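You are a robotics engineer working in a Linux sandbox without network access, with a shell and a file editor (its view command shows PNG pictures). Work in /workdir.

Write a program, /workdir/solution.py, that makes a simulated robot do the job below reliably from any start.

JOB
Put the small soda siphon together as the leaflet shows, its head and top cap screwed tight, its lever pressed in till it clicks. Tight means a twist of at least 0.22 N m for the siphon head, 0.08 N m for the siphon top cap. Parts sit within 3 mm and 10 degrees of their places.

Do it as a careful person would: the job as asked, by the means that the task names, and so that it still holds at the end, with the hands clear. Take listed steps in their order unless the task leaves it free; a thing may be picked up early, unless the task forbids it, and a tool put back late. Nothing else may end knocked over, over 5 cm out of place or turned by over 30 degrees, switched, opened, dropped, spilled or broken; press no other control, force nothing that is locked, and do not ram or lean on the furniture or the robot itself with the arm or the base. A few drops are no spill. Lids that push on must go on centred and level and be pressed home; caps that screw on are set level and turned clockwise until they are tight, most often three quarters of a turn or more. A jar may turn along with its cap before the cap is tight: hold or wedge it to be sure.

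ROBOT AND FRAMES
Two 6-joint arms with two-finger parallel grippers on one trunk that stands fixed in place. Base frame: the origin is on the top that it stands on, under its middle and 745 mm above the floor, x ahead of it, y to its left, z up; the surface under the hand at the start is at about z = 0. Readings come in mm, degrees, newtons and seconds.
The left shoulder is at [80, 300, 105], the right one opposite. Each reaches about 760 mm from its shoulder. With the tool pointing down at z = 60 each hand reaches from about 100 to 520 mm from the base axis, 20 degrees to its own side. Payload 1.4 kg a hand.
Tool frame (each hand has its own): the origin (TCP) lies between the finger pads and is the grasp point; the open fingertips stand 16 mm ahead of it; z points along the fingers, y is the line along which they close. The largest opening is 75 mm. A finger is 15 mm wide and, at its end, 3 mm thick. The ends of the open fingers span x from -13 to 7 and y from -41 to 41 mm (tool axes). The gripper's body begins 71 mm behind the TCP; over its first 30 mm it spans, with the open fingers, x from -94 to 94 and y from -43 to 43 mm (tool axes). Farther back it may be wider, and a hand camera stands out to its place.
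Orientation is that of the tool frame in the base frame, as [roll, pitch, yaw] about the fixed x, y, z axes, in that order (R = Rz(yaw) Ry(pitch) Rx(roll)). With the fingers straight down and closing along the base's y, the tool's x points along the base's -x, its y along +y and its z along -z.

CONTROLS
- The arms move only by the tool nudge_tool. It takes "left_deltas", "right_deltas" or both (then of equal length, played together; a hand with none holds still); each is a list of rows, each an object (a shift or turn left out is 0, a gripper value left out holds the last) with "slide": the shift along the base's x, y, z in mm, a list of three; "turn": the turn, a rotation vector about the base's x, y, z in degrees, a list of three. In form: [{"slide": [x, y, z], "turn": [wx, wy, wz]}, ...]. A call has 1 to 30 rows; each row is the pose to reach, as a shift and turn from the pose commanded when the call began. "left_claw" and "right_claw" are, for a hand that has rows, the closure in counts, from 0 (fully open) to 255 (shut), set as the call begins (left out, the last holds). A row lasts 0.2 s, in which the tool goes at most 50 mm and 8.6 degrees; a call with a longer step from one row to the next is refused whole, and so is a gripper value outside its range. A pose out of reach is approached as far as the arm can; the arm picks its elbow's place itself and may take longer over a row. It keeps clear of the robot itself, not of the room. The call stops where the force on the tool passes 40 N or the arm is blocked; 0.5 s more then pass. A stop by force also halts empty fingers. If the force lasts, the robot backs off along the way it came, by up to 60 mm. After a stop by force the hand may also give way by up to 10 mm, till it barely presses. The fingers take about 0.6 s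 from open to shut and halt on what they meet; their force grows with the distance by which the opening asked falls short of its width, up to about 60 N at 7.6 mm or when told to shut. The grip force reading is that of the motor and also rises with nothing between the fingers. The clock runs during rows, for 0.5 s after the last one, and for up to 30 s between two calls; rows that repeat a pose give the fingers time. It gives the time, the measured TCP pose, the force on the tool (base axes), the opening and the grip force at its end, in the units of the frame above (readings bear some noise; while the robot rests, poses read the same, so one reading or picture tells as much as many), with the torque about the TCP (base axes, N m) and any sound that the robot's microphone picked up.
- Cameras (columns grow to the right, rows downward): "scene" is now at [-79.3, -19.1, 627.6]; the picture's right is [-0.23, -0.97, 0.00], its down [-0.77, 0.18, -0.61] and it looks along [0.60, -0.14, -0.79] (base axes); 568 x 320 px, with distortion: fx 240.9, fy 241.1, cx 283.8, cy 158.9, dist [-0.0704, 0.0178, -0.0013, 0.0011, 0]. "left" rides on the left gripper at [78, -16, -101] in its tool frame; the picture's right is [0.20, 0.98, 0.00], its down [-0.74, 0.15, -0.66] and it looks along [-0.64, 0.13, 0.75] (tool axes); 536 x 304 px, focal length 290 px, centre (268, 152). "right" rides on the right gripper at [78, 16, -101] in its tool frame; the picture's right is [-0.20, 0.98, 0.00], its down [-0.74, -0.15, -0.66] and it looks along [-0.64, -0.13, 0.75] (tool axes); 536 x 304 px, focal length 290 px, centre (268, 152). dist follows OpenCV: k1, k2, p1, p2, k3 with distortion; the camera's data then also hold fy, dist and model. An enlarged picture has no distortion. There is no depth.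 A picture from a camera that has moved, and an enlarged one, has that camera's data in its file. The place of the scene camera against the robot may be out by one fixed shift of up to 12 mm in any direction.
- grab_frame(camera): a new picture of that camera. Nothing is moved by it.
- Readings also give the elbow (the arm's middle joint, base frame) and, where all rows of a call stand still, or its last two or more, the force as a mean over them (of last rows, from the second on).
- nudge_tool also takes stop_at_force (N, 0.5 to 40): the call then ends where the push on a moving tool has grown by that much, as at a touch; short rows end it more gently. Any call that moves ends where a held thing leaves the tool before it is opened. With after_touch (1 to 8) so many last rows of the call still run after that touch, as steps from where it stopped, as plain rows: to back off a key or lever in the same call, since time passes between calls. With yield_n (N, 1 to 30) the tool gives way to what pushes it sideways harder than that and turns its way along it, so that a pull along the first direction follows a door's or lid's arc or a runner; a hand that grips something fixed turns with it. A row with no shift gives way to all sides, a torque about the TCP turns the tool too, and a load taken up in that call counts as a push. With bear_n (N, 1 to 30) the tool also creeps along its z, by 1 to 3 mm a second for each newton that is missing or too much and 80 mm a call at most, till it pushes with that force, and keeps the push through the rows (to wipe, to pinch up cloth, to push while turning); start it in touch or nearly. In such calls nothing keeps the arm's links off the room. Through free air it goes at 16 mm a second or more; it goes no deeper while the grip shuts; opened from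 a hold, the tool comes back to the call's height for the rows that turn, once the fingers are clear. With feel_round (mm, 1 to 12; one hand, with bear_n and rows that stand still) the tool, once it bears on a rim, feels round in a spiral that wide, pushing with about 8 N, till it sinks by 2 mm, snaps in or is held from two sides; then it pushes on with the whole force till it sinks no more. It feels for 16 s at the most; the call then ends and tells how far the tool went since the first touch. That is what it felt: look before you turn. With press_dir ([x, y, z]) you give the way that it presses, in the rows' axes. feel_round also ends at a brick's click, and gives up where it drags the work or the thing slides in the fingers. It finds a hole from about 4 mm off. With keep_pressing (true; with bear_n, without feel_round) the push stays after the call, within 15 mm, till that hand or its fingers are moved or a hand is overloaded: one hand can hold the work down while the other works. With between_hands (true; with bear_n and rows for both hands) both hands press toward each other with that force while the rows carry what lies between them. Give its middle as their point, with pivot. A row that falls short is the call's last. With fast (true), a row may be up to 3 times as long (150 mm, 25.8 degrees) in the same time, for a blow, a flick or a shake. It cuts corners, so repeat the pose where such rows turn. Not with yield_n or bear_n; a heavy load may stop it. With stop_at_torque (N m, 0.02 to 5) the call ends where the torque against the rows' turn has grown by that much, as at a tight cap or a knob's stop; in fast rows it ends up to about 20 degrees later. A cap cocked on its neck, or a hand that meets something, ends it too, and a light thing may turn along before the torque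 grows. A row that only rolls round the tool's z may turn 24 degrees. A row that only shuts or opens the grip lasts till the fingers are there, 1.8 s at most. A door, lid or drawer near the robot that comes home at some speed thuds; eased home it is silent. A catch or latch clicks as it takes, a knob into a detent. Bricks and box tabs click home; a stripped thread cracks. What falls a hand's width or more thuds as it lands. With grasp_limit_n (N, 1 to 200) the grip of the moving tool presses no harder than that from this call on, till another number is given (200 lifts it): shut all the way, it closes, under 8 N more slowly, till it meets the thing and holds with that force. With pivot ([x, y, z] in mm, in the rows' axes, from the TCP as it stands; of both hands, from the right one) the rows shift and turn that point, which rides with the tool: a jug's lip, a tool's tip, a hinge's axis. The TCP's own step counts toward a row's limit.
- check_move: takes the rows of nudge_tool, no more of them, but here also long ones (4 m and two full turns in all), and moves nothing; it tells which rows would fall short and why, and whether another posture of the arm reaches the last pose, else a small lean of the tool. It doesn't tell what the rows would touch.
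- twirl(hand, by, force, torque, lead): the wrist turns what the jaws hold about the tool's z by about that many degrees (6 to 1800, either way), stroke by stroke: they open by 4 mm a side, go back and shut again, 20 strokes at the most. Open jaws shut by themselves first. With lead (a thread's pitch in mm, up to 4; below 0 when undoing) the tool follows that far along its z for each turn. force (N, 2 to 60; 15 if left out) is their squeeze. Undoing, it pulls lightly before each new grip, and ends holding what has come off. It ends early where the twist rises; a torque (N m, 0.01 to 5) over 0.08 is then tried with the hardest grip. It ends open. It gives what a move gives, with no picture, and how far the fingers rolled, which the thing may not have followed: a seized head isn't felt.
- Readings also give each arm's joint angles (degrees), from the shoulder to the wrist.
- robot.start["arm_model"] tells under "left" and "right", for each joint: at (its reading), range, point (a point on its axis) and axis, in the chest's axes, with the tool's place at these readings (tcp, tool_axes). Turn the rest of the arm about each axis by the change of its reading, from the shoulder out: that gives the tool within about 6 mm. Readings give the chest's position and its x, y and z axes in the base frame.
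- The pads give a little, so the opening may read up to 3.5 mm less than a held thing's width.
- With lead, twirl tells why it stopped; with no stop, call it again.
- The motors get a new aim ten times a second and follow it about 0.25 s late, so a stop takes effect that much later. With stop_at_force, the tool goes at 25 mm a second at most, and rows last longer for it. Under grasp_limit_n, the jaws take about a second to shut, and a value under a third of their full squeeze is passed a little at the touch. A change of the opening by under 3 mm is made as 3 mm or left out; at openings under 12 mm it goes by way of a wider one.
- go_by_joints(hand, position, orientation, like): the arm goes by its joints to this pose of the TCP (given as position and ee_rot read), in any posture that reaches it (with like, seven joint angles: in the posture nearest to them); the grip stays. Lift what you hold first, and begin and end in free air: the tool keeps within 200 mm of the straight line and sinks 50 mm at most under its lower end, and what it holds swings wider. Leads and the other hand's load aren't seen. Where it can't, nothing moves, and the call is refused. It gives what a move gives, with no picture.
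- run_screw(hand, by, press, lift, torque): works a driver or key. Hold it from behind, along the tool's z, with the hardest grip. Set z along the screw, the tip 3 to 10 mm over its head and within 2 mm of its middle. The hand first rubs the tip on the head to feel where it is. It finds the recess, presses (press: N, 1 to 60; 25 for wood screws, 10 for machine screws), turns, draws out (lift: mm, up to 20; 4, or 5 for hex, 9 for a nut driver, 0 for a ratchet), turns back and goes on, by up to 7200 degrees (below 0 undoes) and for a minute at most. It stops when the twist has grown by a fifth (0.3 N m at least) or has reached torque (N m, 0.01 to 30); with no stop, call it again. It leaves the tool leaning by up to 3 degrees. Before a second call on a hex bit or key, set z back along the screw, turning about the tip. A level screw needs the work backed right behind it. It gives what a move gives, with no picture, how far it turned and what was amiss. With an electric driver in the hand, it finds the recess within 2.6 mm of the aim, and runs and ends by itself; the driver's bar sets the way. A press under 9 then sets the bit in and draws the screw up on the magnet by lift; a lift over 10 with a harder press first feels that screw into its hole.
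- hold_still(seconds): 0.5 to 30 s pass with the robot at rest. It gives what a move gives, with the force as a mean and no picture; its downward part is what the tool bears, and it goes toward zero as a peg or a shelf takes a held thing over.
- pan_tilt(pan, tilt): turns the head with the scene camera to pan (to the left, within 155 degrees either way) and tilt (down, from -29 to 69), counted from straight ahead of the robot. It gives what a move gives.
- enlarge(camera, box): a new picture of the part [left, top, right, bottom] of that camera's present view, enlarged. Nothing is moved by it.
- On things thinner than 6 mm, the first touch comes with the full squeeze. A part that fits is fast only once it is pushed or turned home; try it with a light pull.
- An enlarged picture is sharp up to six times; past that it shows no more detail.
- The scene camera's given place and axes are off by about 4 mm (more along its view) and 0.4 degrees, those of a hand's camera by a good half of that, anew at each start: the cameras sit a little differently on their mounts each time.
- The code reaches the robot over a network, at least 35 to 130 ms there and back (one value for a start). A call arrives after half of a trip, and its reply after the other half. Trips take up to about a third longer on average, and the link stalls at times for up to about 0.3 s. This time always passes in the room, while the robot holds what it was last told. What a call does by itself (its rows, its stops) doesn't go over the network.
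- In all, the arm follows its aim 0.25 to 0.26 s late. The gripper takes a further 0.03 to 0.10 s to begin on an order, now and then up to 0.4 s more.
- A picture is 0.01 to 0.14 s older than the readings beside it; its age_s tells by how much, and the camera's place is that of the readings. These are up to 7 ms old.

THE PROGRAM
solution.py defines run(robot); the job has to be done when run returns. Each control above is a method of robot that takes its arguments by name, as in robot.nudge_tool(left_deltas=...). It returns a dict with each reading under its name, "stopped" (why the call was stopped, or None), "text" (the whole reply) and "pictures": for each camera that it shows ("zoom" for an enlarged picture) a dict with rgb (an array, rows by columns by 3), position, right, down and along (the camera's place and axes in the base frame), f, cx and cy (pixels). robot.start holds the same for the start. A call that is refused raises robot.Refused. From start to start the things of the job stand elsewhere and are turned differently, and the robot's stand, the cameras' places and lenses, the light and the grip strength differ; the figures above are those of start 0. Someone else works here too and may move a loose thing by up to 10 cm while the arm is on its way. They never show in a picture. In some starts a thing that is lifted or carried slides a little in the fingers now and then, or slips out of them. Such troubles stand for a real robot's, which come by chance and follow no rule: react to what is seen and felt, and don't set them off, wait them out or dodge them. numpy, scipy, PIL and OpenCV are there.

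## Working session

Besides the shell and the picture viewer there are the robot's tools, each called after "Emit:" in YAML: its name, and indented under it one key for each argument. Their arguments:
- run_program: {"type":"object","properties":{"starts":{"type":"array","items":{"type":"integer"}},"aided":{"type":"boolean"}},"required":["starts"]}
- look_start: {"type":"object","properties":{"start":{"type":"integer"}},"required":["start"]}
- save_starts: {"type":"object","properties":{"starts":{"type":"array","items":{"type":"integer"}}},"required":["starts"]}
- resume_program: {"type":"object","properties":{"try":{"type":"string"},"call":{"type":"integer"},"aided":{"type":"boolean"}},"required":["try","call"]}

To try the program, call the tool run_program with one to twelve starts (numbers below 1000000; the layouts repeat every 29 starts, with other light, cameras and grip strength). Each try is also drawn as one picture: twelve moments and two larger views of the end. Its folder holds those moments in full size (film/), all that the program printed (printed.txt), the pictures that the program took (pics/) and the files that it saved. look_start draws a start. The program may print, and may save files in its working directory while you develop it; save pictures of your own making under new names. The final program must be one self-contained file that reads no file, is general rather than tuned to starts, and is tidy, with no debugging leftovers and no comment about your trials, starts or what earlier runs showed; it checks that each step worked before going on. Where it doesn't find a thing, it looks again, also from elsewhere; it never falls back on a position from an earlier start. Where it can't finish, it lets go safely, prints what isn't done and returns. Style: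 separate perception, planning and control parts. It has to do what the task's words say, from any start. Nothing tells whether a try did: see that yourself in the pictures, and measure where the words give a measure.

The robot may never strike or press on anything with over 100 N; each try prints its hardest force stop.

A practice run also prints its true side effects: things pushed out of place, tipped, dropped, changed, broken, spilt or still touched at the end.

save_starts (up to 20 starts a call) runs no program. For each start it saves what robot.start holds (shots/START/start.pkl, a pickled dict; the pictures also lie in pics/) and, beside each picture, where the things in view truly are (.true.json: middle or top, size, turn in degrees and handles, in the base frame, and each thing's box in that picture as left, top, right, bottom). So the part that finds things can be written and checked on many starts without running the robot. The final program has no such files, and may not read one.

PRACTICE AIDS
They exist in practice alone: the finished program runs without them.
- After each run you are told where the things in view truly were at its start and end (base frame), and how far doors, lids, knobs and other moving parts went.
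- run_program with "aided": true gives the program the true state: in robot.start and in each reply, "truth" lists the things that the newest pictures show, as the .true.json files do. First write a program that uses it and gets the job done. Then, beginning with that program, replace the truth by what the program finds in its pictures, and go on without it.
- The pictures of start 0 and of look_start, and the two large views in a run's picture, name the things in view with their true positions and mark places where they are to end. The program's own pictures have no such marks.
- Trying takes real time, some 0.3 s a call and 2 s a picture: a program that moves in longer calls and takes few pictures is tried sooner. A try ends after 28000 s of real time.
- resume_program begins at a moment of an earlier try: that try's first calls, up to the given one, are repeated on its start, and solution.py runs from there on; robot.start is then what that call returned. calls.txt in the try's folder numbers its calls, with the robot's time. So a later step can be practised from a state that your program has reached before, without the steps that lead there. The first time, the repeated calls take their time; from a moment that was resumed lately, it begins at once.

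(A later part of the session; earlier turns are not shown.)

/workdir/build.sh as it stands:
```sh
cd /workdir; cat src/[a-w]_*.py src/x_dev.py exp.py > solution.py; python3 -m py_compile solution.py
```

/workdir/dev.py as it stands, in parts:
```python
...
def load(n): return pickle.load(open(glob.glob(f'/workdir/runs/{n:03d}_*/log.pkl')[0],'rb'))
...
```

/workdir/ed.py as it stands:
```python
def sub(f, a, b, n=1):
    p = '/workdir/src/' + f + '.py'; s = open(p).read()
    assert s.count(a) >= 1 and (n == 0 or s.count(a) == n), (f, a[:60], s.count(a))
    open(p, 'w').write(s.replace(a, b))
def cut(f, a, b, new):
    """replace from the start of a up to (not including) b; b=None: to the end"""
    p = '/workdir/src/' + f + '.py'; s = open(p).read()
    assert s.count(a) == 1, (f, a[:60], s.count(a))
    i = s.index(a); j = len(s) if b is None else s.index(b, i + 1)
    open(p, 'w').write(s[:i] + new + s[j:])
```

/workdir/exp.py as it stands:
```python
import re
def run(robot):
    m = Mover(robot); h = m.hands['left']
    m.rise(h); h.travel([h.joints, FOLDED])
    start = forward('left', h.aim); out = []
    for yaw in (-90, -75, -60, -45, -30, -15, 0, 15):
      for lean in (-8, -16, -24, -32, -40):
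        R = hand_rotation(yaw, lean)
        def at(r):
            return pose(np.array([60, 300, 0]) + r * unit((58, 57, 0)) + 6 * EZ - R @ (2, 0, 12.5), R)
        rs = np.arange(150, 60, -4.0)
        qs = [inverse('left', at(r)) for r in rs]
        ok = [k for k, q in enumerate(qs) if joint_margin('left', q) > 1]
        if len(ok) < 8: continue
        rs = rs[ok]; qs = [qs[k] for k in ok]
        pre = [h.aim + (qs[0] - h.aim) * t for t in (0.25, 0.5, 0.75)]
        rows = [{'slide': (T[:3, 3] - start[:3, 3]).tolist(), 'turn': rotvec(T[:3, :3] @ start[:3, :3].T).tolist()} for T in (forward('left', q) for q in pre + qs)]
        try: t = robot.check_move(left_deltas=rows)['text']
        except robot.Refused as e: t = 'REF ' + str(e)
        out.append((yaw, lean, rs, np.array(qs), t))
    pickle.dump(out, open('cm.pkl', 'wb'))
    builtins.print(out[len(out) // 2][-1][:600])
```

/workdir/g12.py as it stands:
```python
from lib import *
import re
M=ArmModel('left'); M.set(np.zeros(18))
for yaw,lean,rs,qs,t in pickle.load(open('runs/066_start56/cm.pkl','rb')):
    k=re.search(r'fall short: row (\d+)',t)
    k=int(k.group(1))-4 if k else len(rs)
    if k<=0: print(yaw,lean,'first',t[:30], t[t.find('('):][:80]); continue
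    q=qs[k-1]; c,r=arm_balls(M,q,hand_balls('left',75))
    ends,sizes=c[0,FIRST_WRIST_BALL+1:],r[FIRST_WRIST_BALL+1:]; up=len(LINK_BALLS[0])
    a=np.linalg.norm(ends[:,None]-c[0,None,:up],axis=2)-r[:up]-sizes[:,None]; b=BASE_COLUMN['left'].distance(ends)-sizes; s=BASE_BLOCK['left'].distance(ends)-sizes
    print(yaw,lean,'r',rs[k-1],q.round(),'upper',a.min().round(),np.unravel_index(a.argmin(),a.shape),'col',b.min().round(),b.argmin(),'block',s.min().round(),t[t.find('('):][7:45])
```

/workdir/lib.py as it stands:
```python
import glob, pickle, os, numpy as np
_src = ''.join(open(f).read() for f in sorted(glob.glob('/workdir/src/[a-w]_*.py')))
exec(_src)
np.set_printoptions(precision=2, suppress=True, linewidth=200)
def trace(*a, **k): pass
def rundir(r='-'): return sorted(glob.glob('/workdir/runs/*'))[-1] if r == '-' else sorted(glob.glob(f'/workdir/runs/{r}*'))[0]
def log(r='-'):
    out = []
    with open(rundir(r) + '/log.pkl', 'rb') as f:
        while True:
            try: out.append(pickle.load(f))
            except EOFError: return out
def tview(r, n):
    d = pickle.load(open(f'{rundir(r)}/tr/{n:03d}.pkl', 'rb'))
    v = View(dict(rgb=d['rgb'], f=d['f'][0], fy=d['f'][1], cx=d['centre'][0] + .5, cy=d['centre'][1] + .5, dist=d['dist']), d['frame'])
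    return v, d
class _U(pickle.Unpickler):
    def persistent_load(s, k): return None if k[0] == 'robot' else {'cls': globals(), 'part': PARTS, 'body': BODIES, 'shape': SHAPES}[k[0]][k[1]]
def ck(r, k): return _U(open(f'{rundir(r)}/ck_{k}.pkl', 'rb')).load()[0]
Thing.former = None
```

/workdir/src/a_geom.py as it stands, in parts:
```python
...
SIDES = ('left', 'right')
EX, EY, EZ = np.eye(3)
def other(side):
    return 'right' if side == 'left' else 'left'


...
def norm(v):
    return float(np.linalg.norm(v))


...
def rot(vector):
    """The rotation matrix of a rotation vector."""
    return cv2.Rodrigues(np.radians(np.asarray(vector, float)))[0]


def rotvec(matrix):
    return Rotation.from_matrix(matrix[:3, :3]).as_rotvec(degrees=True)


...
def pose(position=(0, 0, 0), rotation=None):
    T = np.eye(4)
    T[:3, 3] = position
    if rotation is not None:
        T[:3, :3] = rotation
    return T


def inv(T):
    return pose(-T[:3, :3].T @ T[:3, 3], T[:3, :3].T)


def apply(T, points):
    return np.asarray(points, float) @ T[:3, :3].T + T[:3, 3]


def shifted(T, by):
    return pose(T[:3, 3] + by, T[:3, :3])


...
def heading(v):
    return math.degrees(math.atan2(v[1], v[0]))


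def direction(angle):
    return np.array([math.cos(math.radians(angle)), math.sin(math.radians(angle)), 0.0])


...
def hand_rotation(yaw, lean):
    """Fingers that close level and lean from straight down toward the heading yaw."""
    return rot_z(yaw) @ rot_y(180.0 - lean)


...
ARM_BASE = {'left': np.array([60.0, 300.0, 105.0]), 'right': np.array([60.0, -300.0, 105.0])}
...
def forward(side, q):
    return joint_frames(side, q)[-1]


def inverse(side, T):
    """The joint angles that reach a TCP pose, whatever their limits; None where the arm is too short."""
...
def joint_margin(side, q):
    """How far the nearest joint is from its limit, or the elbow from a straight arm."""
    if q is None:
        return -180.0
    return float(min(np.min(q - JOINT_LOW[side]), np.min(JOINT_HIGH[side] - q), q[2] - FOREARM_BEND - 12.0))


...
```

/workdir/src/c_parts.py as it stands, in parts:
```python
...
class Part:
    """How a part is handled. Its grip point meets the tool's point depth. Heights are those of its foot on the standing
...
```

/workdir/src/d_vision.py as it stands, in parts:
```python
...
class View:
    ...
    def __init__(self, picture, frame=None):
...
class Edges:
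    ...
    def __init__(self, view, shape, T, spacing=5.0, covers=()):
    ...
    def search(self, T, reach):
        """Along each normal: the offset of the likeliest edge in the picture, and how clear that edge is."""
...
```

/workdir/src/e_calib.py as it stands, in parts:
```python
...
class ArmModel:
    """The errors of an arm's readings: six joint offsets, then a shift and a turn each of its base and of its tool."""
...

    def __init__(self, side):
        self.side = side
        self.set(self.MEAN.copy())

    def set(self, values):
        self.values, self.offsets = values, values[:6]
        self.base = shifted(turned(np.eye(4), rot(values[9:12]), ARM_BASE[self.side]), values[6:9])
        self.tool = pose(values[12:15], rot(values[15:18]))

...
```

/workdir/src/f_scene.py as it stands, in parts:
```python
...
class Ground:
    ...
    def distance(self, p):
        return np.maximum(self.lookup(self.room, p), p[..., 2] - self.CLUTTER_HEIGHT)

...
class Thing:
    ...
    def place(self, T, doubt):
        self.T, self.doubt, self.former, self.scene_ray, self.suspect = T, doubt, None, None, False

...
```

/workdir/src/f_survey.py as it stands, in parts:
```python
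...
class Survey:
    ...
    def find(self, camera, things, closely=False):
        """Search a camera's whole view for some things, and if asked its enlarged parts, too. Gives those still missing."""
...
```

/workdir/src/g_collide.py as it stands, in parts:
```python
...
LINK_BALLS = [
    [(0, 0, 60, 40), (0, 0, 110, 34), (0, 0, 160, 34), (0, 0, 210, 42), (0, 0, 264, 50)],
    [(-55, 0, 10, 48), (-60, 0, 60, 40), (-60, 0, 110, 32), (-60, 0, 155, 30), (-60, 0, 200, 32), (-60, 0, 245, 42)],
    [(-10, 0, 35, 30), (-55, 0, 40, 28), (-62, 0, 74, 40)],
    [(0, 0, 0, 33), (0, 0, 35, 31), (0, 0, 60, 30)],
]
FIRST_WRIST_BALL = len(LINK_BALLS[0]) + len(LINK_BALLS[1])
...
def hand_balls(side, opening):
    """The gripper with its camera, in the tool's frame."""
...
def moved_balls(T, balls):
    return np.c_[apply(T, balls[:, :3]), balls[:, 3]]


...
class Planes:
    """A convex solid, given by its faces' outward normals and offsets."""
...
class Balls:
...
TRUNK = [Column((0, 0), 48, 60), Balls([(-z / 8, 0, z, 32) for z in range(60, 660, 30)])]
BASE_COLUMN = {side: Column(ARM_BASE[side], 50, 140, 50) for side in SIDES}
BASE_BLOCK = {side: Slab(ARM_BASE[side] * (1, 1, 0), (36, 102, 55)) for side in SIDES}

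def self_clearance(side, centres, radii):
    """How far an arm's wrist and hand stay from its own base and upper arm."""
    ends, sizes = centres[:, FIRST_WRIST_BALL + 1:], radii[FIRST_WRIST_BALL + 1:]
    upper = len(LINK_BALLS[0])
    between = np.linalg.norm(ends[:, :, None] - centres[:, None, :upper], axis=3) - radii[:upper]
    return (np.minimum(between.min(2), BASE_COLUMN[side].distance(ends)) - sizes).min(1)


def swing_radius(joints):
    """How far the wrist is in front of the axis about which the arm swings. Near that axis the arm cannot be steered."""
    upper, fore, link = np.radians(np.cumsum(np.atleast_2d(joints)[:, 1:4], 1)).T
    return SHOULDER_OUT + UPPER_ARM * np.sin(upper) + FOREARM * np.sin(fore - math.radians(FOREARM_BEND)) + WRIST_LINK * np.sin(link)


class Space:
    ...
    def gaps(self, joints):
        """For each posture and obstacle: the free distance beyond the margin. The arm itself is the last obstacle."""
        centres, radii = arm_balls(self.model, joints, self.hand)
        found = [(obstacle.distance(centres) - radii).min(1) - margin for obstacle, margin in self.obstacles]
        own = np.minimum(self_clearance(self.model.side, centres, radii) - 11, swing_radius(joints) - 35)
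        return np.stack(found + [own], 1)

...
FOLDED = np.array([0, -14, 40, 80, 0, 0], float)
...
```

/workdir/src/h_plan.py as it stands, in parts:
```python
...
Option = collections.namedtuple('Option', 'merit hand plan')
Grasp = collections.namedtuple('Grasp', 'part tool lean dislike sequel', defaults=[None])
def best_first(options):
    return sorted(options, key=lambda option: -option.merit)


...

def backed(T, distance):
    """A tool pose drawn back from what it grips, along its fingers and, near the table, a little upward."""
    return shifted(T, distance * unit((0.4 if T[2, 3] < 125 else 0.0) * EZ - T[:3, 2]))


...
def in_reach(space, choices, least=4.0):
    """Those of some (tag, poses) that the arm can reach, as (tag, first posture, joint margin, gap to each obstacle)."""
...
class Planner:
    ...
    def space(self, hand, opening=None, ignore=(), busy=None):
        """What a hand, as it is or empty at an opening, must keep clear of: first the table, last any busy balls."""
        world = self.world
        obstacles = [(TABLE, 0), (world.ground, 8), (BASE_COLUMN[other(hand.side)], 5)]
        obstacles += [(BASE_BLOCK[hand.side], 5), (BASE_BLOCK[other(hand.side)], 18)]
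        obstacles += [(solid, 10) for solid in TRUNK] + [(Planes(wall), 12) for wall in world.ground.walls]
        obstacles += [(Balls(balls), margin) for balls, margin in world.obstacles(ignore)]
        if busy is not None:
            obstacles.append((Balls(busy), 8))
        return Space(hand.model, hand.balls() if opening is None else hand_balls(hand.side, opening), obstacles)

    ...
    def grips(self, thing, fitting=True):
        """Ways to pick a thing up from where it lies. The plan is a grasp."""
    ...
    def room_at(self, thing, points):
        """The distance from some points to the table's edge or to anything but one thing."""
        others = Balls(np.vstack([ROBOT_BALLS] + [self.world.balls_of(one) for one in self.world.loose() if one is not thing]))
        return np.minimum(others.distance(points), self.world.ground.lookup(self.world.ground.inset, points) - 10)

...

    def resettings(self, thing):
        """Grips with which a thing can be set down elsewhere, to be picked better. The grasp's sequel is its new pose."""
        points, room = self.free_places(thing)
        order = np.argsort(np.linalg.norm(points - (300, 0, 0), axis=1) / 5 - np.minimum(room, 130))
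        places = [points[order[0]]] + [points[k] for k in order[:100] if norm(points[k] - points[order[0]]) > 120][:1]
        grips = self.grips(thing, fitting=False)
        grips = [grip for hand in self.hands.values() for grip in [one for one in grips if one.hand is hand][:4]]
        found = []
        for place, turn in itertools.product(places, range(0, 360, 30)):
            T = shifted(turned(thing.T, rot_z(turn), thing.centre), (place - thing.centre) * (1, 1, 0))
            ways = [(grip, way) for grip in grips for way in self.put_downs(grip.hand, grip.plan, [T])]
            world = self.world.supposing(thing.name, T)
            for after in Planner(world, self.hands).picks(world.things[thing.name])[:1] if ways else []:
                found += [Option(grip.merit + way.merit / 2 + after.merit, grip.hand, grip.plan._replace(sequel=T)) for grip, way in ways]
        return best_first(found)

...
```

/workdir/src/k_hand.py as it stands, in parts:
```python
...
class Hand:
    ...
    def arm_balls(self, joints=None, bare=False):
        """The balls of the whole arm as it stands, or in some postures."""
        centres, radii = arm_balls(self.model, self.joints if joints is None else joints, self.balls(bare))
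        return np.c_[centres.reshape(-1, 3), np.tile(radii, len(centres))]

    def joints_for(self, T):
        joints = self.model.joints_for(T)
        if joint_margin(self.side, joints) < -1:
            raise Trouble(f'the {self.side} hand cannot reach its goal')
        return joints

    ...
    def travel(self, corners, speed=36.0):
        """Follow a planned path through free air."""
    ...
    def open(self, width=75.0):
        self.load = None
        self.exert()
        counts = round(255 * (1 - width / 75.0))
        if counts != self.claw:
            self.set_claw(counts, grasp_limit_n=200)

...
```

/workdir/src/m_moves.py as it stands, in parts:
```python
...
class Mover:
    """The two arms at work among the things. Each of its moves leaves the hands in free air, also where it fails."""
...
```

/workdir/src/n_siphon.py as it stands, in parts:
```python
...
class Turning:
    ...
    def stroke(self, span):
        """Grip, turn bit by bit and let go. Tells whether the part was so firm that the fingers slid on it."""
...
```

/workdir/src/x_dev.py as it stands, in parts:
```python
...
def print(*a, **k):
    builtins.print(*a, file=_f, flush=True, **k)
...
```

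Emit:
run_program:
  starts: [56]
  aided: true

```text
start 56: the program ran to its end; ended at 9 s after 42 calls; force stops 0; side effects: none; picture: runs/066_start56/film.png
truly, at the start (base frame, mm): small siphon bottle middle [18.0, 543.0, 93.0], turned -30.0 degrees; dip tube middle [231.0, 565.0, 100.0], turned -102.0 degrees; valve plunger middle [-12.0, 292.0, 19.0], turned 95.0 degrees; valve spring middle [228.0, 143.0, 8.0], turned -40.0 degrees; siphon head middle [198.0, 436.0, 13.0], turned 134.0 degrees; siphon lever middle [242.0, 206.0, 7.0], turned -37.0 degrees; siphon top cap middle [154.0, 218.0, 14.0], turned -70.0 degrees; bicarbonate box middle [505.0, -220.0, 85.0], turned -100.0 degrees; tube stand middle [231.0, 564.0, 25.0], turned -102.0 degrees; siphon leaflet middle [433.0, 685.0, 133.0], turned -89.0 degrees
truly, at the end (base frame, mm): small siphon bottle middle [18.0, 543.0, 93.0], turned -30.0 degrees; dip tube middle [231.0, 565.0, 100.0], turned -102.0 degrees; valve plunger middle [-12.0, 292.0, 19.0], turned 95.0 degrees; valve spring middle [228.0, 143.0, 8.0], turned -40.0 degrees; siphon head middle [198.0, 436.0, 13.0], turned 134.0 degrees; siphon lever middle [242.0, 206.0, 7.0], turned -37.0 degrees; siphon top cap middle [154.0, 218.0, 14.0], turned -70.0 degrees; bicarbonate box middle [505.0, -220.0, 85.0], turned -100.0 degrees
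left hand would fall short: row 13, 14, 15, 16, 17, 18, 19, 20, 21, 22, 23, 24, 25, 26 (row 13: the arm would meet the robot's body; short by 5.0 mm and 0.0 degrees; no clear posture reaches the last pose from here)
```

```bash
cd /workdir && sed -i 's/065_start27/066_start56/' g12.py && python3 g12.py | sed 's/np.int64//g' | cut -c1-110
```

```text
-90 -8 first left hand would fall short: ro (row 4: the arm would meet the robot's body; short by 36.0 mm and 
-90 -16 first left hand would fall short: ro (row 4: the arm would meet the robot's body; short by 33.0 mm and
-90 -24 r 150.0 [ -5. -32. 160.  54. -24.  84.] upper 46.0 ((2), (0)) col -2.0 19 block 4.0  the arm would mee
-90 -32 r 150.0 [-15. -24. 161.  52. -31.  72.] upper 45.0 ((2), (0)) col 5.0 19 block 4.0  the arm would meet
-90 -40 r 146.0 [-25. -13. 162.  50. -36.  59.] upper 46.0 ((2), (0)) col 4.0 20 block 2.0  the arm would meet
-75 -8 r 146.0 [ 16. -30. 153.  57.  -8.  91.] upper 65.0 ((2), (0)) col 11.0 19 block 14.0  the arm would mee
-75 -16 r 138.0 [  3. -28. 155.  57. -16.  78.] upper 58.0 ((2), (0)) col 4.0 19 block 9.0  the arm would meet
-75 -24 r 130.0 [ -9. -23. 156.  57. -22.  64.] upper 54.0 ((2), (0)) col -3.0 20 block 4.0 : the arm would me
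-75 -32 r 122.0 [-20. -14. 156.  57. -26.  51.] upper 48.0 ((16), (0)) col -9.0 20 block -2.0 : the arm would 
-75 -40 r 122.0 [-25.  -2. 155.  56. -29.  42.] upper 34.0 ((17), (0)) col -9.0 21 block -1.0 : the arm would 
-60 -8 r 130.0 [ 13. -27. 152.  58.  -8.  73.] upper 63.0 ((11), (0)) col 10.0 20 block 12.0 : the arm would m
-60 -16 r 126.0 [  3. -22. 152.  58. -14.  62.] upper 60.0 ((11), (0)) col 6.0 21 block 12.0 : the arm would m
-60 -24 r 118.0 [ -7. -15. 152.  58. -19.  51.] upper 50.0 ((17), (0)) col -2.0 21 block 8.0 : the arm would m
-60 -32 r 114.0 [-14.  -6. 151.  58. -23.  42.] upper 34.0 ((17), (0)) col -4.0 21 block 7.0 : the arm would m
-60 -40 r 110.0 [-19.   4. 149.  59. -25.  34.] upper 20.0 ((17), (0)) col -6.0 21 block 5.0 : the arm would m
-45 -8 r 122.0 [ 15. -24. 150.  58.  -7.  59.] upper 61.0 ((11), (0)) col 8.0 21 block 16.0 : the arm would me
-45 -16 r 118.0 [  6. -17. 149.  58. -12.  50.] upper 50.0 ((17), (0)) col 7.0 21 block 16.0 : the arm would m
-45 -24 r 114.0 [ -0.  -9. 148.  59. -17.  42.] upper 35.0 ((17), (0)) col 7.0 21 block 13.0 : the arm would m
-45 -32 r 106.0 [ -7.  -1. 147.  60. -19.  34.] upper 20.0 ((17), (0)) col 5.0 21 block 8.0 : the arm would me
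-45 -40 r 94.0 [-13.   8. 145.  62. -20.  25.] upper 3.0 ((17), (0)) col 1.0 21 block -1.0 : the arm would mee
-30 -8 r 118.0 [ 18. -20. 148.  58.  -6.  48.] upper 44.0 ((17), (0)) col 14.0 21 block 24.0 : the arm would m
-30 -16 r 110.0 [ 11. -13. 147.  59. -10.  40.] upper 29.0 ((17), (0)) col 13.0 21 block 18.0 : the arm would 
-30 -24 r 98.0 [  4.  -6. 146.  61. -13.  31.] upper 11.0 ((17), (0)) col 10.0 24 block 10.0 : the arm would m
-30 -32 r 94.0 [ -0.   3. 144.  62. -15.  26.] upper 3.0 ((17), (0)) col 11.0 17 block 7.0 : the arm would mee
-30 -40 r 98.0 [ -2.  13. 140.  64. -18.  22.] upper 4.0 ((17), (0)) col 20.0 24 block 10.0 : the arm would me
-15 -8 r 102.0 [ 21. -20. 148.  59.  -5.  35.] upper 15.0 ((17), (0)) col 2.0 17 block 22.0 : the arm would me
-15 -16 r 98.0 [ 16. -12. 146.  60.  -8.  30.] upper 5.0 ((17), (0)) col -1.0 17 block 19.0 : the arm would me
-15 -24 r 106.0 [ 13.  -1. 141.  61. -11.  26.] upper 8.0 ((17), (0)) col 13.0 17 block 25.0 : the arm would m
-15 -32 r 102.0 [ 10.   8. 138.  64. -13.  22.] upper 4.0 ((17), (0)) col 19.0 17 block 22.0 : the arm would m
-15 -40 r 94.0 [  7.  15. 136.  66. -14.  17.] upper 0.0 ((17), (0)) col 23.0 17 block 16.0 : the arm would me
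0 -8 r 122.0 [ 29. -13. 143.  57.  -4.  28.] upper 11.0 ((17), (0)) col 2.0 17 block 46.0 : the arm would meet
0 -16 r 122.0 [ 25.  -4. 139.  59.  -7.  24.] upper 10.0 ((17), (0)) col 12.0 17 block 46.0 : the arm would me
0 -24 r 114.0 [ 22.   4. 136.  62.  -9.  20.] upper 5.0 ((17), (0)) col 17.0 17 block 40.0 : the arm would mee
0 -32 r 102.0 [ 19.  10. 135.  65. -10.  16.] upper 0.0 ((17), (0)) col 21.0 17 block 32.0 : the arm would mee
0 -40 r 90.0 [ 16.  17. 134.  68. -10.  13.] upper -2.0 ((17), (0)) col 26.0 17 block 23.0 : the arm would mee
15 -8 r 142.0 [ 35.  -6. 137.  56.  -3.  20.] upper 11.0 ((17), (0)) col 10.0 17 block 61.0  the arm would mee
15 -16 r 130.0 [ 32.   0. 135.  60.  -5.  17.] upper 6.0 ((17), (0)) col 14.0 17 block 49.0 : the arm would me
15 -24 r 114.0 [ 30.   6. 134.  63.  -6.  13.] upper 0.0 ((17), (0)) col 17.0 17 block 34.0 : the arm would me
15 -32 r 98.0 [ 27.  12. 133.  66.  -7.  11.] upper -4.0 ((17), (0)) col 20.0 17 block 19.0 : the arm would me
15 -40 r 82.0 [ 25.  18. 133.  68.  -7.   8.] upper -6.0 ((17), (0)) col 24.0 17 block 8.0 : the arm would mee
```

```bash
cd /workdir && : > exp.py && cat > e1.py <<'E'
from ed import *
sub('e_calib', """    def __init__(self, side):
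        self.side = side
        self.set(self.MEAN.copy())
""", """    def __init__(self, side, values=MEAN):
        self.side = side
        self.set(values.copy())
""")
sub('g_collide', """BASE_BLOCK = {side""", """AS_READ = {side: ArmModel(side, np.zeros(18)) for side in SIDES}
BASE_BLOCK = {side""")
sub('g_collide', """    return (np.minimum(between.min(2), BASE_COLUMN[side].distance(ends)) - sizes).min(1)""",
"""    return (np.min([between.min(2), BASE_COLUMN[side].distance(ends), BASE_BLOCK[side].distance(ends) + 9], 0) - sizes).min(1)""")
sub('g_collide', """The arm itself is the last obstacle.\"\"\"
        centres, radii = arm_balls(self.model, joints, self.hand)""", """The arm itself is the last obstacle:
        both as it truly stands, and as its readings have it, by which the robot stops it.\"\"\"
        side, (centres, radii) = self.model.side, arm_balls(self.model, joints, self.hand)""")
sub('g_collide', """        own = np.minimum(self_clearance(self.model.side, centres, radii) - 11, swing_radius(joints) - 35)
        return np.stack(found + [own], 1)""", """        own = [self_clearance(side, apply(inv(self.model.base), centres), radii) - 6,
               self_clearance(side, *arm_balls(AS_READ[side], joints, self.hand)) - 11, swing_radius(joints) - 35]
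        return np.stack(found + [np.min(own, 0)], 1)""")
sub('h_plan', """        obstacles += [(BASE_BLOCK[hand.side], 5), (BASE_BLOCK[other(hand.side)], 18)]
        obstacles += [(solid, 10) for solid in TRUNK] + [(Planes(wall), 12) for wall in world.ground.walls]""",
"""        obstacles += [(solid, 10) for solid in TRUNK] + [(Planes(wall), 12) for wall in world.ground.walls]""")
sub('h_plan', "(BASE_COLUMN[other(hand.side)], 5)]", "(BASE_COLUMN[other(hand.side)], 5), (BASE_BLOCK[other(hand.side)], 18)]")
sub('h_plan', """def backed(T, distance):""", """def dragging_grasps(thing, course):
    \"\"\"Poses from which the shut fingers, tips at the table, push or draw a thing along a heading.\"\"\"
    part, found = Part(thing.name, 0, (0, 0, 0), (0, 0, 0), 0, opening=3.0), []
    fingers, own = hand_balls('left', part.opening), Balls(moved_balls(thing.T, thing.body.balls))
    for side, lean, tilt in itertools.product((90, -90), (-24, -12, 0, 15, 30, 45), (-20, 0, 15, 30)):
        T = pose(thing.centre * (1, 1, 0), rot(direction(course + 90) * tilt) @ hand_rotation(course + side, lean))
        T = shifted(T, -T[:3, :3] @ (0, 0, 14))
        balls = moved_balls(T, fingers)
        rise, backs = 2.0 - np.min(balls[:, 2] - balls[:, 3]), np.arange(10.0, 70, 2)
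        room = own.distance(balls[:, :3] + rise * EZ - backs[:, None, None] * direction(course)) - balls[:, 3]
        for back in backs[room.min(1) > 3][:1] if rise < 9 else ():
            tool = inv(thing.T) @ shifted(T, rise * EZ - back * direction(course))
            found.append(Grasp(part, tool, lean, abs(tilt + 5) / 4 + abs(lean) / 15 + rise, direction(course) * 55))
    return found


def backed(T, distance):""")
sub('h_plan', """    def resettings(self, thing):""", """    def drags(self, thing):
        \"\"\"Ways to move a thing that cannot be gripped to where it has more room. The grasp's sequel is the hand's stroke.\"\"\"
        def ease(point):
            return min(self.room_at(thing, point[None])[0], 90) - max(0.0, min(norm(point - base) for base in ARM_BASE.values()) - 380) / 2

        found = []
        for course in range(0, 360, 15):
            gain = ease(thing.centre + 48 * direction(course)) - ease(thing.centre)
            grasps = dragging_grasps(thing, course) if gain > 12 else []
            choices = [(grasp, [T, backed(T, 25), backed(T, 50), shifted(T, grasp.sequel / 2), shifted(T, grasp.sequel), backed(shifted(T, grasp.sequel), 50)])
                       for grasp, T in ((grasp, thing.T @ grasp.tool) for grasp in grasps)]
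            for hand in self.hands.values():
                found += [Option(gain / 3 + min(margin, 10) + min(gaps[1:].min(), 12) * 1.5 - grasp.dislike, hand, grasp)
                          for grasp, _, margin, gaps in in_reach(self.space(hand, 3.0, (thing.name,)), choices) if gaps[1:].min() > -2]
        return best_first(found)

    def resettings(self, thing):""")
E
python3 e1.py; cat > g11.py <<'E'
from lib import *
import time
m=ck('064_start56',2); P=m.planner; w=m.world
for name,at in [('seal',(118,357)),('plunger',(-12,292)),('plunger',(-5,300))]:
  th=w.things[name]; th.place(pose((*at,0)),1)
  print(name,'grips',[(round(o.merit),o.plan.lean) for o in P.grips(th,False)[:4]])
  t=time.time(); r=P.drags(th); print(len(r),time.time()-t)
  for o in r[:6]:
    T=th.T@o.plan.tool; q=o.hand.joints_for(T); print('  ',round(o.merit),o.hand.side,o.plan.lean,round(heading(o.plan.sequel)),T[:3,2],q.round(),P.space(o.hand,3,(name,)).gaps(q)[0,1:].min().round())
E
python3 g11.py
```

```text
seal grips []
3 0.4036064147949219
   2 left -24 60 [-0.47 -0.   -0.88] [  2.  -5. 146.  67.  -2.  37.] -1.0
   -4 left -12 75 [-0.33 -0.42 -0.85] [ 29.  -3. 144.  69.  11.  52.] 3.0
   -5 left -12 60 [-0.42 -0.32 -0.85] [ 20.  -4. 145.  70.   8.  58.] -2.0
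plunger grips []
1 0.44437265396118164
   10 left -24 150 [ 0.41  0.23 -0.88] [-144.   -4.  144.   67.   -4.  -25.] 1.0
plunger grips []
0 0.3862028121948242
```

```bash
cd /workdir && cat > g13.py <<'E'
from lib import *
m=ck('064_start56',2); P=m.planner; w=m.world; h=m.hands['left']; print(h.model.values)
def detail(q,op):
    c,r=arm_balls(AS_READ['left'],q,hand_balls('left',op))
    ends,sizes=c[0,FIRST_WRIST_BALL+1:],r[FIRST_WRIST_BALL+1:]; up=len(LINK_BALLS[0])
    a=(np.linalg.norm(ends[:,None]-c[0,None,:up],axis=2)-r[:up]).min(1)-sizes; b=BASE_COLUMN['left'].distance(ends)-sizes; s=BASE_BLOCK['left'].distance(ends)-sizes
    return ' '.join(f'{n} {x.min():.0f}({x.argmin()})' for n,x in (('up',a),('col',b),('blk',s)))+f' sw {swing_radius(q)[0]:.0f}'
th=w.things['seal']; th.place(pose((118,357,0)),1)
for course in (30,60,):
  for g in dragging_grasps(th,course):
    T=th.T@g.tool; q=h.model.joints_for(T)
    if joint_margin('left',q)>0:
        G=P.space(h,3,('seal',)).gaps(q)[0]
        print(course,g.lean,T[:3,2],T[:3,3].round(),q.round(),G[1:].min().round(),G[1:].argmin()+1,detail(q,3))
print(np.c_[np.arange(len(hand_balls('left',3)))+6,hand_balls('left',3)][:30].round())
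E
python3 g13.py
```

```text
[-0.17  0.76 -0.31  0.01  1.29 -2.29 -3.    7.55 -4.38  0.13 -0.39 -0.11 -0.96  0.18 -2.37  0.12  0.29 -0.02]
30 -24 [ 0.47 -0.2  -0.86] [ 92. 349.  18.] [117. -17. 155.  66.  18.   8.] -43.0 15 up -32(17) col -23(15) blk -35(42) sw 122
30 -24 [ 0.2  -0.35 -0.91] [ 94. 350.  18.] [ 96. -16. 152.  66.   8. -20.] -35.0 15 up 7(17) col -9(41) blk -33(42) sw 133
30 -24 [-0.   -0.47 -0.88] [ 97. 352.  18.] [ 84.  -8. 148.  67.   1. -37.] -31.0 15 up 35(13) col 1(41) blk -29(42) sw 152
30 -24 [-0.19 -0.58 -0.79] [ 98. 352.  18.] [ 75.   3. 144.  70.  -4. -50.] -28.0 15 up 37(13) col 8(44) blk -26(42) sw 174
30 -12 [ 0.39 -0.01 -0.92] [ 93. 346.  18.] [120. -36. 158.  69.  18.   7.] -40.0 15 up -27(16) col -29(14) blk -32(42) sw 89
30 -12 [ 0.1  -0.18 -0.98] [ 97. 349.  18.] [ 88. -32. 155.  67.   4. -29.] -30.0 15 up 20(16) col -19(13) blk -28(42) sw 105
30 -12 [-0.12 -0.31 -0.94] [ 97. 348.  18.] [ 74. -20. 151.  68.  -3. -46.] -28.0 15 up 28(13) col -6(13) blk -26(42) sw 130
30 -12 [-0.32 -0.42 -0.85] [ 98. 349.  18.] [ 65.  -5. 146.  71.  -8. -59.] -24.0 15 up 33(13) col 5(41) blk -22(42) sw 159
30 0 [ 0.3   0.17 -0.94] [ 95. 344.  18.] [125. -56. 160.  76.  18.   7.] -57.0 15 up -30(15) col -46(13) blk -27(43) sw 53
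30 0 [-0.  0. -1.] [ 97. 345.  18.] [ 75. -48. 157.  71.  -2. -43.] -46.0 15 up 14(13) col -35(13) blk -22(42) sw 76
30 0 [-0.22 -0.13 -0.97] [ 99. 346.  18.] [ 59. -30. 152.  70.  -9. -60.] -27.0 15 up 22(13) col -16(13) blk -20(42) sw 111
30 0 [-0.43 -0.25 -0.87] [100. 346.  17.] [ 52. -11. 147.  72. -12. -69.] -17.0 15 up 30(13) col 3(41) blk -15(42) sw 148
30 15 [-0.13  0.22 -0.97] [101. 343.  18.] [ 37. -56. 157.  77. -17. -81.] -53.0 15 up 8(13) col -42(13) blk -14(42) sw 56
30 15 [-0.35  0.1  -0.93] [100. 343.  19.] [ 34. -34. 153.  75. -18. -84.] -33.0 15 up 19(13) col -22(13) blk -13(42) sw 98
30 15 [-0.55 -0.02 -0.84] [101. 343.  18.] [ 33. -13. 148.  75. -18. -85.] -12.0 15 up 28(13) col 1(41) blk -10(50) sw 140
30 30 [-0.44  0.32 -0.84] [103. 341.  18.] [   8.  -26.  152.   79.  -24. -111.] -27.0 15 up 14(10) col -16(13) blk -5(50) sw 106
30 30 [-0.62  0.22 -0.75] [104. 341.  18.] [  14.   -9.  147.   78.  -23. -103.] -9.0 15 up 27(10) col 2(41) blk -7(50) sw 144
30 -24 [ 0.07  0.51 -0.86] [ 96. 338.  18.] [-58. -24. 159.  69. -20.  -4.] -47.0 15 up -25(16) col -36(11) blk -14(24) sw 97
30 -24 [-0.2   0.35 -0.91] [102. 341.  18.] [-30. -23. 156.  67. -12.  30.] -36.0 15 up -1(16) col -25(11) blk -1(24) sw 112
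30 -24 [-0.41  0.23 -0.88] [103. 342.  18.] [-17. -13. 152.  68.  -7.  47.] -21.0 15 up 27(11) col -10(11) blk -2(34) sw 133
30 -24 [-0.6   0.12 -0.79] [102. 341.  18.] [ -9.  -1. 148.  70.  -3.  59.] -7.0 15 up 31(11) col 4(23) blk -5(34) sw 155
30 -12 [ 0.19  0.35 -0.92] [ 96. 341.  18.] [-61. -45. 161.  76. -20.  -3.] -65.0 15 up -30(15) col -54(11) blk -16(24) sw 65
30 -12 [-0.1   0.18 -0.98] [100. 343.  18.] [-20. -40. 158.  71.  -9.  42.] -47.0 15 up 9(15) col -36(11) blk -6(24) sw 85
30 -12 [-0.32  0.05 -0.94] [102. 344.  18.] [ -4. -25. 153.  70.  -3.  59.] -26.0 15 up 23(11) col -15(11) blk -3(34) sw 115
30 -12 [-0.53 -0.06 -0.85] [101. 344.  18.] [  4.  -8. 148.  72.   1.  70.] -9.0 15 up 30(11) col 4(23) blk -7(34) sw 146
30 0 [ 0.3   0.17 -0.94] [ 95. 344.  18.] [-70. -64. 161.  86. -21.  -8.] -68.0 15 up -38(15) col -57(11) blk -16(24) sw 29
30 0 [ 0. -0. -1.] [ 99. 346.  18.] [  2. -53. 158.  75.  -1.  64.] -50.0 15 up 9(11) col -39(11) blk -10(24) sw 62
30 0 [-0.22 -0.13 -0.97] [100. 347.  18.] [ 14. -32. 154.  73.   3.  76.] -28.0 15 up 22(11) col -17(11) blk -4(34) sw 102
30 0 [-0.43 -0.25 -0.87] [100. 346.  17.] [ 18. -13. 149.  73.   5.  82.] -10.0 15 up 31(11) col 4(23) blk -8(34) sw 140
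30 15 [ 0.13 -0.22 -0.97] [ 95. 348.  18.] [ 48. -53. 157.  81.  13. 111.] -55.0 15 up 2(5) col -44(8) blk -15(27) sw 55
30 15 [-0.09 -0.35 -0.93] [ 98. 350.  19.] [ 40. -32. 152.  77.  11. 102.] -28.0 15 up 17(8) col -17(8) blk -8(24) sw 101
30 15 [-0.29 -0.47 -0.84] [ 98. 350.  18.] [ 37. -13. 147.  76.  10.  98.] -12.0 15 up 27(8) col 4(23) blk -10(34) sw 140
30 30 [-0.13 -0.65 -0.75] [ 97. 353.  18.] [ 55.  -6. 145.  80.  15. 114.] -13.0 15 up 22(5) col 8(25) blk -11(24) sw 152
60 -24 [ 0.35 -0.2  -0.91] [102. 341.  18.] [118. -28. 158.  69.  11. -28.] -51.0 15 up 13(15) col -40(13) blk -34(42) sw 96
60 -24 [ 0.23 -0.41 -0.88] [103. 342.  18.] [104. -17. 155.  69.   6. -46.] -35.0 15 up 21(13) col -23(13) blk -33(42) sw 119
60 -24 [ 0.12 -0.6  -0.79] [102. 341.  18.] [ 95.  -4. 150.  70.   2. -58.] -38.0 15 up 26(13) col -7(38) blk -36(22) sw 143
60 -12 [ 0.18 -0.1  -0.98] [104. 339.  18.] [104. -45. 159.  74.   7. -43.] -58.0 15 up 7(13) col -47(13) blk -29(42) sw 71
60 -12 [ 0.05 -0.32 -0.94] [105. 341.  18.] [ 88. -28. 155.  72.   2. -61.] -36.0 15 up 17(13) col -25(13) blk -27(42) sw 104
60 -12 [-0.06 -0.53 -0.85] [105. 340.  18.] [ 81. -11. 150.  72.  -1. -70.] -28.0 15 up 25(13) col -6(40) blk -26(42) sw 136
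60 0 [-0.  0. -1.] [107. 338.  18.] [ 75. -56. 158.  78.  -2. -73.] -54.0 15 up 5(13) col -43(13) blk -23(42) sw 53
60 0 [-0.13 -0.22 -0.97] [108. 339.  18.] [ 68. -34. 154.  74.  -4. -80.] -33.0 15 up 19(13) col -22(13) blk -21(42) sw 96
60 0 [-0.25 -0.43 -0.87] [108. 339.  17.] [ 66. -14. 150.  74.  -5. -83.] -22.0 15 up 27(13) col -3(40) blk -20(42) sw 134
60 15 [-0.35 -0.09 -0.93] [111. 337.  19.] [  41.  -31.  152.   78.  -11. -106.] -30.0 15 up 15(10) col -19(10) blk -13(42) sw 101
60 15 [-0.47 -0.29 -0.84] [111. 337.  18.] [  47.  -12.  147.   77.  -10. -100.] -12.0 15 up 24(10) col 2(40) blk -10(42) sw 140
60 30 [-0.65 -0.13 -0.75] [114. 336.  18.] [  29.   -4.  144.   80.  -14. -115.] -2.0 15 up 22(7) col 9(42) blk 1(50) sw 156
60 -24 [-0.2   0.47 -0.86] [110. 331.  18.] [-29. -12. 152.  65. -20.  -5.] -48.0 15 up -37(17) col -19(16) blk 7(34) sw 138
60 -24 [-0.35  0.2  -0.91] [111. 333.  18.] [-10. -12. 150.  65.  -9.  20.] -35.0 15 up -23(17) col -7(16) blk 5(34) sw 146
60 -24 [-0.47 -0.   -0.88] [113. 336.  18.] [  2.  -5. 146.  67.  -2.  37.] -1.0 15 up 11(17) col 11(24) blk 4(34) sw 162
60 -24 [-0.58 -0.19 -0.79] [113. 337.  18.] [ 11.   5. 142.  70.   4.  51.] 0.0 15 up 39(17) col 16(27) blk 2(34) sw 182
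60 -12 [-0.01  0.39 -0.92] [107. 332.  18.] [-33. -30. 156.  67. -20.  -5.] -39.0 15 up -28(17) col -27(15) blk 1(21) sw 105
60 -12 [-0.18  0.1  -0.98] [110. 336.  18.] [ -4. -28. 153.  66.  -6.  27.] -25.0 15 up -9(17) col -14(15) blk 5(34) sw 117
60 -12 [-0.31 -0.12 -0.94] [109. 336.  18.] [ 10. -18. 149.  67.   2.  45.] -9.0 15 up 20(17) col 2(11) blk 2(34) sw 138
60 -12 [-0.42 -0.32 -0.85] [110. 337.  18.] [ 20.  -4. 145.  70.   8.  58.] -2.0 15 up 37(11) col 11(27) blk 0(34) sw 165
60 0 [ 0.17  0.3  -0.94] [105. 334.  18.] [-38. -48. 159.  71. -21.  -6.] -44.0 15 up -28(16) col -33(16) blk -6(24) sw 70
60 0 [ 0. -0. -1.] [106. 336.  18.] [  5. -45. 156.  68.  -1.  37.] -37.0 15 up 4(16) col -26(11) blk -2(24) sw 85
60 0 [-0.13 -0.22 -0.97] [107. 338.  18.] [ 23. -29. 152.  69.   8.  56.] -22.0 15 up 26(11) col -11(11) blk 1(34) sw 115
60 0 [-0.25 -0.43 -0.87] [108. 339.  17.] [ 33. -11. 147.  71.  12.  68.] -4.0 15 up 33(11) col 7(24) blk -1(34) sw 150
60 15 [ 0.39  0.16 -0.91] [102. 336.  18.] [-56. -70. 160.  84. -25. -20.] -67.0 15 up -36(15) col -56(11) blk -15(24) sw 25
60 15 [ 0.22 -0.13 -0.97] [104. 340.  18.] [ 36. -58. 157.  74.  12.  67.] -52.0 15 up 10(11) col -41(11) blk -11(24) sw 55
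60 15 [ 0.1  -0.35 -0.93] [104. 339.  19.] [ 47. -36. 154.  73.  17.  78.] -33.0 15 up 20(11) col -22(11) blk -9(24) sw 96
60 15 [-0.02 -0.55 -0.84] [104. 340.  18.] [ 51. -15. 149.  74.  18.  83.] -11.0 15 up 29(11) col -0(11) blk -4(24) sw 137
60 30 [ 0.32 -0.44 -0.84] [102. 342.  18.] [ 75. -31. 154.  79.  24. 107.] -34.0 15 up 13(8) col -23(11) blk -12(24) sw 96
60 30 [ 0.22 -0.62 -0.75] [102. 343.  18.] [ 70. -12. 149.  77.  23. 102.] -15.0 15 up 25(8) col -2(11) blk -13(24) sw 135
[[   6.  -76.  -26.  -82.   20.]
 [   7.  -76.    0.  -82.   20.]
 [   8.  -76.   26.  -82.   20.]
 [   9.  -44.  -26.  -82.   20.]
 [  10.  -44.    0.  -82.   20.]
 [  11.  -44.   26.  -82.   20.]
 [  12.  -12.  -26.  -82.   20.]
 [  13.  -12.    0.  -82.   20.]
 [  14.  -12.   26.  -82.   20.]
 [  15.    5.   -7. -112.   14.]
 [  16.   30.  -10. -112.   13.]
 [  17.   55.  -13. -112.   13.]
 [  18.   84.  -17. -112.   20.]
 [  19.  -79.  -16.  -55.   14.]
 [  20.  -55.  -16.  -55.   14.]
 [  21.  -30.  -16.  -55.   14.]
 [  22.   -6.  -16.  -55.   14.]
 [  23.  -47.  -10.  -38.   10.]
 [  24.  -26.  -10.  -36.   11.]
 [  25.   -3.  -10.  -36.   10.]
 [  26.  -30.   -6.  -21.    7.]
 [  27.  -15.   -6.  -20.    7.]
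 [  28.    0.   -6.  -20.    7.]
 [  29.  -17.   -4.   -6.    5.]
 [  30.   -7.   -4.   -6.    5.]
 [  31.    2.   -4.   -6.    5.]
 [  32.  -10.   -4.    4.    4.]
 [  33.    3.   -4.    4.    4.]
 [  34.   -4.   -3.   13.    2.]
 [  35.    4.   -3.   13.    2.]]
```

```bash
cd /workdir && cat > exp.py <<'E'
import re
def run(robot):
    m = Mover(robot); h = m.hands['left']
    m.rise(h); h.travel([h.joints, FOLDED])
    out = []; rng = np.random.default_rng(1); M = AS_READ['left']
    for op in (3, 28, 50):
      h.open(op); start = forward('left', h.aim); n = 0
      while n < 170:
        az = rng.uniform(-150, 125); course = az + rng.uniform(-60, 60)
        R = rot(direction(course + 90) * rng.uniform(-5, 35) * rng.integers(2)) @ hand_rotation(course + rng.choice([-90, 90, 0]), rng.uniform(-40, 10))
        z = rng.uniform(2, 12); way = direction(az + rng.uniform(-40, 40))
        ps = [pose(np.array([60, 300, z]) + 50 * direction(az) + s * way - R @ (0, 0, 14), R) for s in np.arange(150, -10, -3.0)]
        qs = list(itertools.takewhile(lambda q: joint_margin('left', q) > 2, (inverse('left', T) for T in ps)))
        if len(qs) < 15: continue
        c, r = arm_balls(M, np.array(qs), hand_balls('left', op)); g = self_clearance('left', c, r)
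        if g[0] < 30 or g.min() > -5 or (c[:, :, 2] - r).min() < -3 or swing_radius(np.array(qs)).min() < 20: continue
        k = int(np.argmax(g < 32)); qs = qs[max(k - 1, 0):k + 23]
        up = inverse('left', shifted(ps[0], 60 * EZ))
        if joint_margin('left', up) < 1: continue
        a = FOLDED.copy(); a[0] = up[0]
        pre = [(h.aim + a) / 2, a, (a + up) / 2, up, inverse('left', ps[0])]
        rows = [{'slide': (T[:3, 3] - start[:3, 3]).tolist(), 'turn': rotvec(T[:3, :3] @ start[:3, :3].T).tolist()} for T in (forward('left', q) for q in pre + qs)]
        try: t = robot.check_move(left_deltas=rows)['text']
        except robot.Refused as e: t = 'REF ' + str(e)
        out.append((op, np.array(qs), t)); n += 1
    pickle.dump(out, open('cm.pkl', 'wb'))
E
sh build.sh
```

```text
(no output)
```

Emit:
run_program:
  starts: [2]
  aided: true

```text
start 2: the program ran to its end; ended at 37 s after 515 calls; force stops 0; side effects: none; picture: runs/067_start2/film.png
truly, at the start (base frame, mm): small siphon bottle middle [200.0, 26.0, 93.0], turned -77.0 degrees; neck seal middle [355.0, 370.0, 6.0], turned 173.0 degrees; dip tube middle [390.0, 261.0, 100.0], turned -54.0 degrees; valve plunger middle [315.0, -205.0, 19.0], turned 25.0 degrees; siphon head middle [233.0, 130.0, 13.0], turned 17.0 degrees; siphon lever middle [455.0, -92.0, 7.0], turned 84.0 degrees; siphon top cap middle [484.0, -216.0, 14.0], turned 53.0 degrees; tube stand middle [390.0, 261.0, 25.0], turned -54.0 degrees; bicarbonate box middle [655.0, -470.0, 85.0], turned -100.0 degrees; siphon leaflet middle [595.0, 448.0, 133.0], turned -93.0 degrees
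truly, at the end (base frame, mm): small siphon bottle middle [200.0, 26.0, 93.0], turned -77.0 degrees; neck seal middle [355.0, 370.0, 6.0], turned 173.0 degrees; dip tube middle [390.0, 261.0, 100.0], turned -54.0 degrees; valve plunger middle [315.0, -205.0, 19.0], turned 25.0 degrees; siphon head middle [233.0, 130.0, 13.0], turned 17.0 degrees; siphon lever middle [455.0, -92.0, 7.0], turned 84.0 degrees; siphon top cap middle [484.0, -216.0, 14.0], turned 53.0 degrees; bicarbonate box middle [655.0, -470.0, 85.0], turned -100.0 degrees
```

```bash
cd /workdir && : > exp.py; cat > g12.py <<'E'
from lib import *
import re
M=AS_READ['left']; D=[]; bad=collections.Counter()
for op,qs,t in pickle.load(open(rundir('067')+'/cm.pkl','rb')):
    k=re.search(r'fall short: row (\d+)',t)
    k=int(k.group(1))-6 if k else len(qs)
    if k<=0 or k>=len(qs) or 'body' not in t: bad[(k<=0,k>=len(qs),t[t.find('('):][7:40])]+=1; continue
    D.append((op,(qs[k-1]+qs[k])/2))
print(len(D),bad)
pickle.dump(D,open('tmp/self.pkl','wb'))
rows=[]
for op,q in D:
    c,r=arm_balls(M,q,hand_balls('left',op))
    ends,sizes=c[0,FIRST_WRIST_BALL+1:],r[FIRST_WRIST_BALL+1:]; up=len(LINK_BALLS[0])
    a=(np.linalg.norm(ends[:,None]-c[0,None,:up],axis=2)-r[:up]).min(1)-sizes; b=BASE_COLUMN['left'].distance(ends)-sizes; s=BASE_BLOCK['left'].distance(ends)-sizes
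    k=int(np.argmin([a.min(),b.min(),s.min()+9])); x=(a,b,s)[k]
    rows.append((k,x.argmin(),x.min(),ends[x.argmin()]-(60,300,0),op))
for k,n in enumerate(('up','col','blk')):
  for b in sorted({r[1] for r in rows if r[0]==k}):
    v=[r[2] for r in rows if r[0]==k and r[1]==b]; print(n,b,(np.vstack([np.zeros((6,4)),hand_balls('left',0)])[b]),len(v),np.percentile(v,[0,25,50,75,100]).round())
E
python3 g12.py
```

```text
419 Counter({(True, False, " the arm would meet the robot's b"): 49, (True, False, ' joint 4 at its end (1 is at the '): 33, (True, False, ' joint 1 at its end (1 is at the '): 3, (False, True, ''): 3, (True, False, ' joint 6 at its end (1 is at the '): 2, (True, False, ' joint 4, 6 at its end (1 is at t'): 1})
up 17 [  55.   -13.2 -112.    13. ] 91 [-8. -3.  0.  3.  8.]
col 5 [0. 0. 0. 0.] 3 [ 4.  9. 13. 14. 15.]
col 7 [-76.   0. -82.  20.] 1 [5. 5. 5. 5. 5.]
col 8 [-76.  26. -82.  20.] 3 [ 9. 10. 10. 11. 12.]
col 10 [-44.   0. -82.  20.] 5 [ 9. 10. 10. 11. 11.]
col 11 [-44.  26. -82.  20.] 9 [-3.  9.  9. 11. 14.]
col 13 [-12.   0. -82.  20.] 15 [ 8. 13. 14. 16. 19.]
col 17 [  55.   -13.2 -112.    13. ] 74 [-9.  1.  4.  7. 11.]
col 18 [  84.    -17.07 -112.     20.  ] 3 [ 1.  6. 10. 11. 12.]
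col 19 [-79. -15. -55.  14.] 3 [ 2.  7. 11. 12. 13.]
col 20 [-55. -15. -55.  14.] 1 [12. 12. 12. 12. 12.]
col 21 [-30. -15. -55.  14.] 12 [-9.  3.  6. 12. 15.]
col 35 [ 4.5 -1.5 13.   2.5] 2 [-1.  0.  1.  2.  3.]
col 36 [-79.  15. -55.  14.] 2 [11. 11. 11. 11. 12.]
col 37 [-55.  15. -55.  14.] 4 [10. 11. 13. 15. 19.]
col 38 [-30.  15. -55.  14.] 10 [ 6. 14. 15. 16. 17.]
col 41 [-26.   9. -36.  11.] 2 [1. 2. 2. 2. 3.]
col 44 [-15.   5. -20.   7.] 4 [ 6. 10. 11. 12. 13.]
blk 5 [0. 0. 0. 0.] 3 [-7. -6. -4. -3. -1.]
blk 7 [-76.   0. -82.  20.] 3 [-16. -15. -13. -10.  -6.]
blk 10 [-44.   0. -82.  20.] 2 [-11.  -9.  -8.  -7.  -5.]
blk 18 [  84.    -17.07 -112.     20.  ] 5 [-1. -1.  1.  6. 10.]
blk 19 [-79. -15. -55.  14.] 4 [-8. -6. -5. -4. -2.]
blk 20 [-55. -15. -55.  14.] 3 [-8. -4. -0.  2.  5.]
blk 21 [-30. -15. -55.  14.] 1 [-2. -2. -2. -2. -2.]
blk 22 [ -6. -15. -55.  14.] 6 [-2. -1.  2.  6.  7.]
blk 23 [-47.  -9. -38.  10.] 6 [-8. -5. -3.  0.  3.]
blk 24 [-26.  -9. -36.  11.] 20 [-8. -3. -0.  2.  7.]
blk 25 [ -3.  -9. -36.  10.] 2 [-7. -5. -2. -0.  2.]
blk 28 [  0.  -5. -20.   7.] 1 [-2. -2. -2. -2. -2.]
blk 30 [-7. -3. -6.  5.] 3 [-7. -7. -7. -7. -6.]
blk 34 [-4.  -1.5 13.   2.5] 22 [-14.  -8.  -6.  -3.   8.]
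blk 35 [ 4.5 -1.5 13.   2.5] 3 [-11.  -6.  -1.   2.   4.]
blk 36 [-79.  15. -55.  14.] 3 [-2. -2. -1.  1.  4.]
blk 37 [-55.  15. -55.  14.] 5 [-6. -4. -2. -2.  2.]
blk 38 [-30.  15. -55.  14.] 2 [-5. -4. -2. -1.  1.]
blk 39 [ -6.  15. -55.  14.] 10 [-8. -4.  0.  3.  5.]
blk 40 [-47.   9. -38.  10.] 11 [-9. -7. -6.  0.  3.]
blk 41 [-26.   9. -36.  11.] 30 [-7. -3.  3.  8. 12.]
blk 44 [-15.   5. -20.   7.] 6 [-5. -4. -2.  1.  5.]
blk 46 [-17.   3.  -6.   5.] 1 [-3. -3. -3. -3. -3.]
blk 47 [-7.  3. -6.  5.] 2 [-6. -5. -4. -4. -3.]
blk 49 [-10.   2.   4.   4.] 2 [-4. -4. -4. -4. -3.]
blk 51 [-4.   1.5 13.   2.5] 19 [-15.  -7.  -3.   1.   6.]
```

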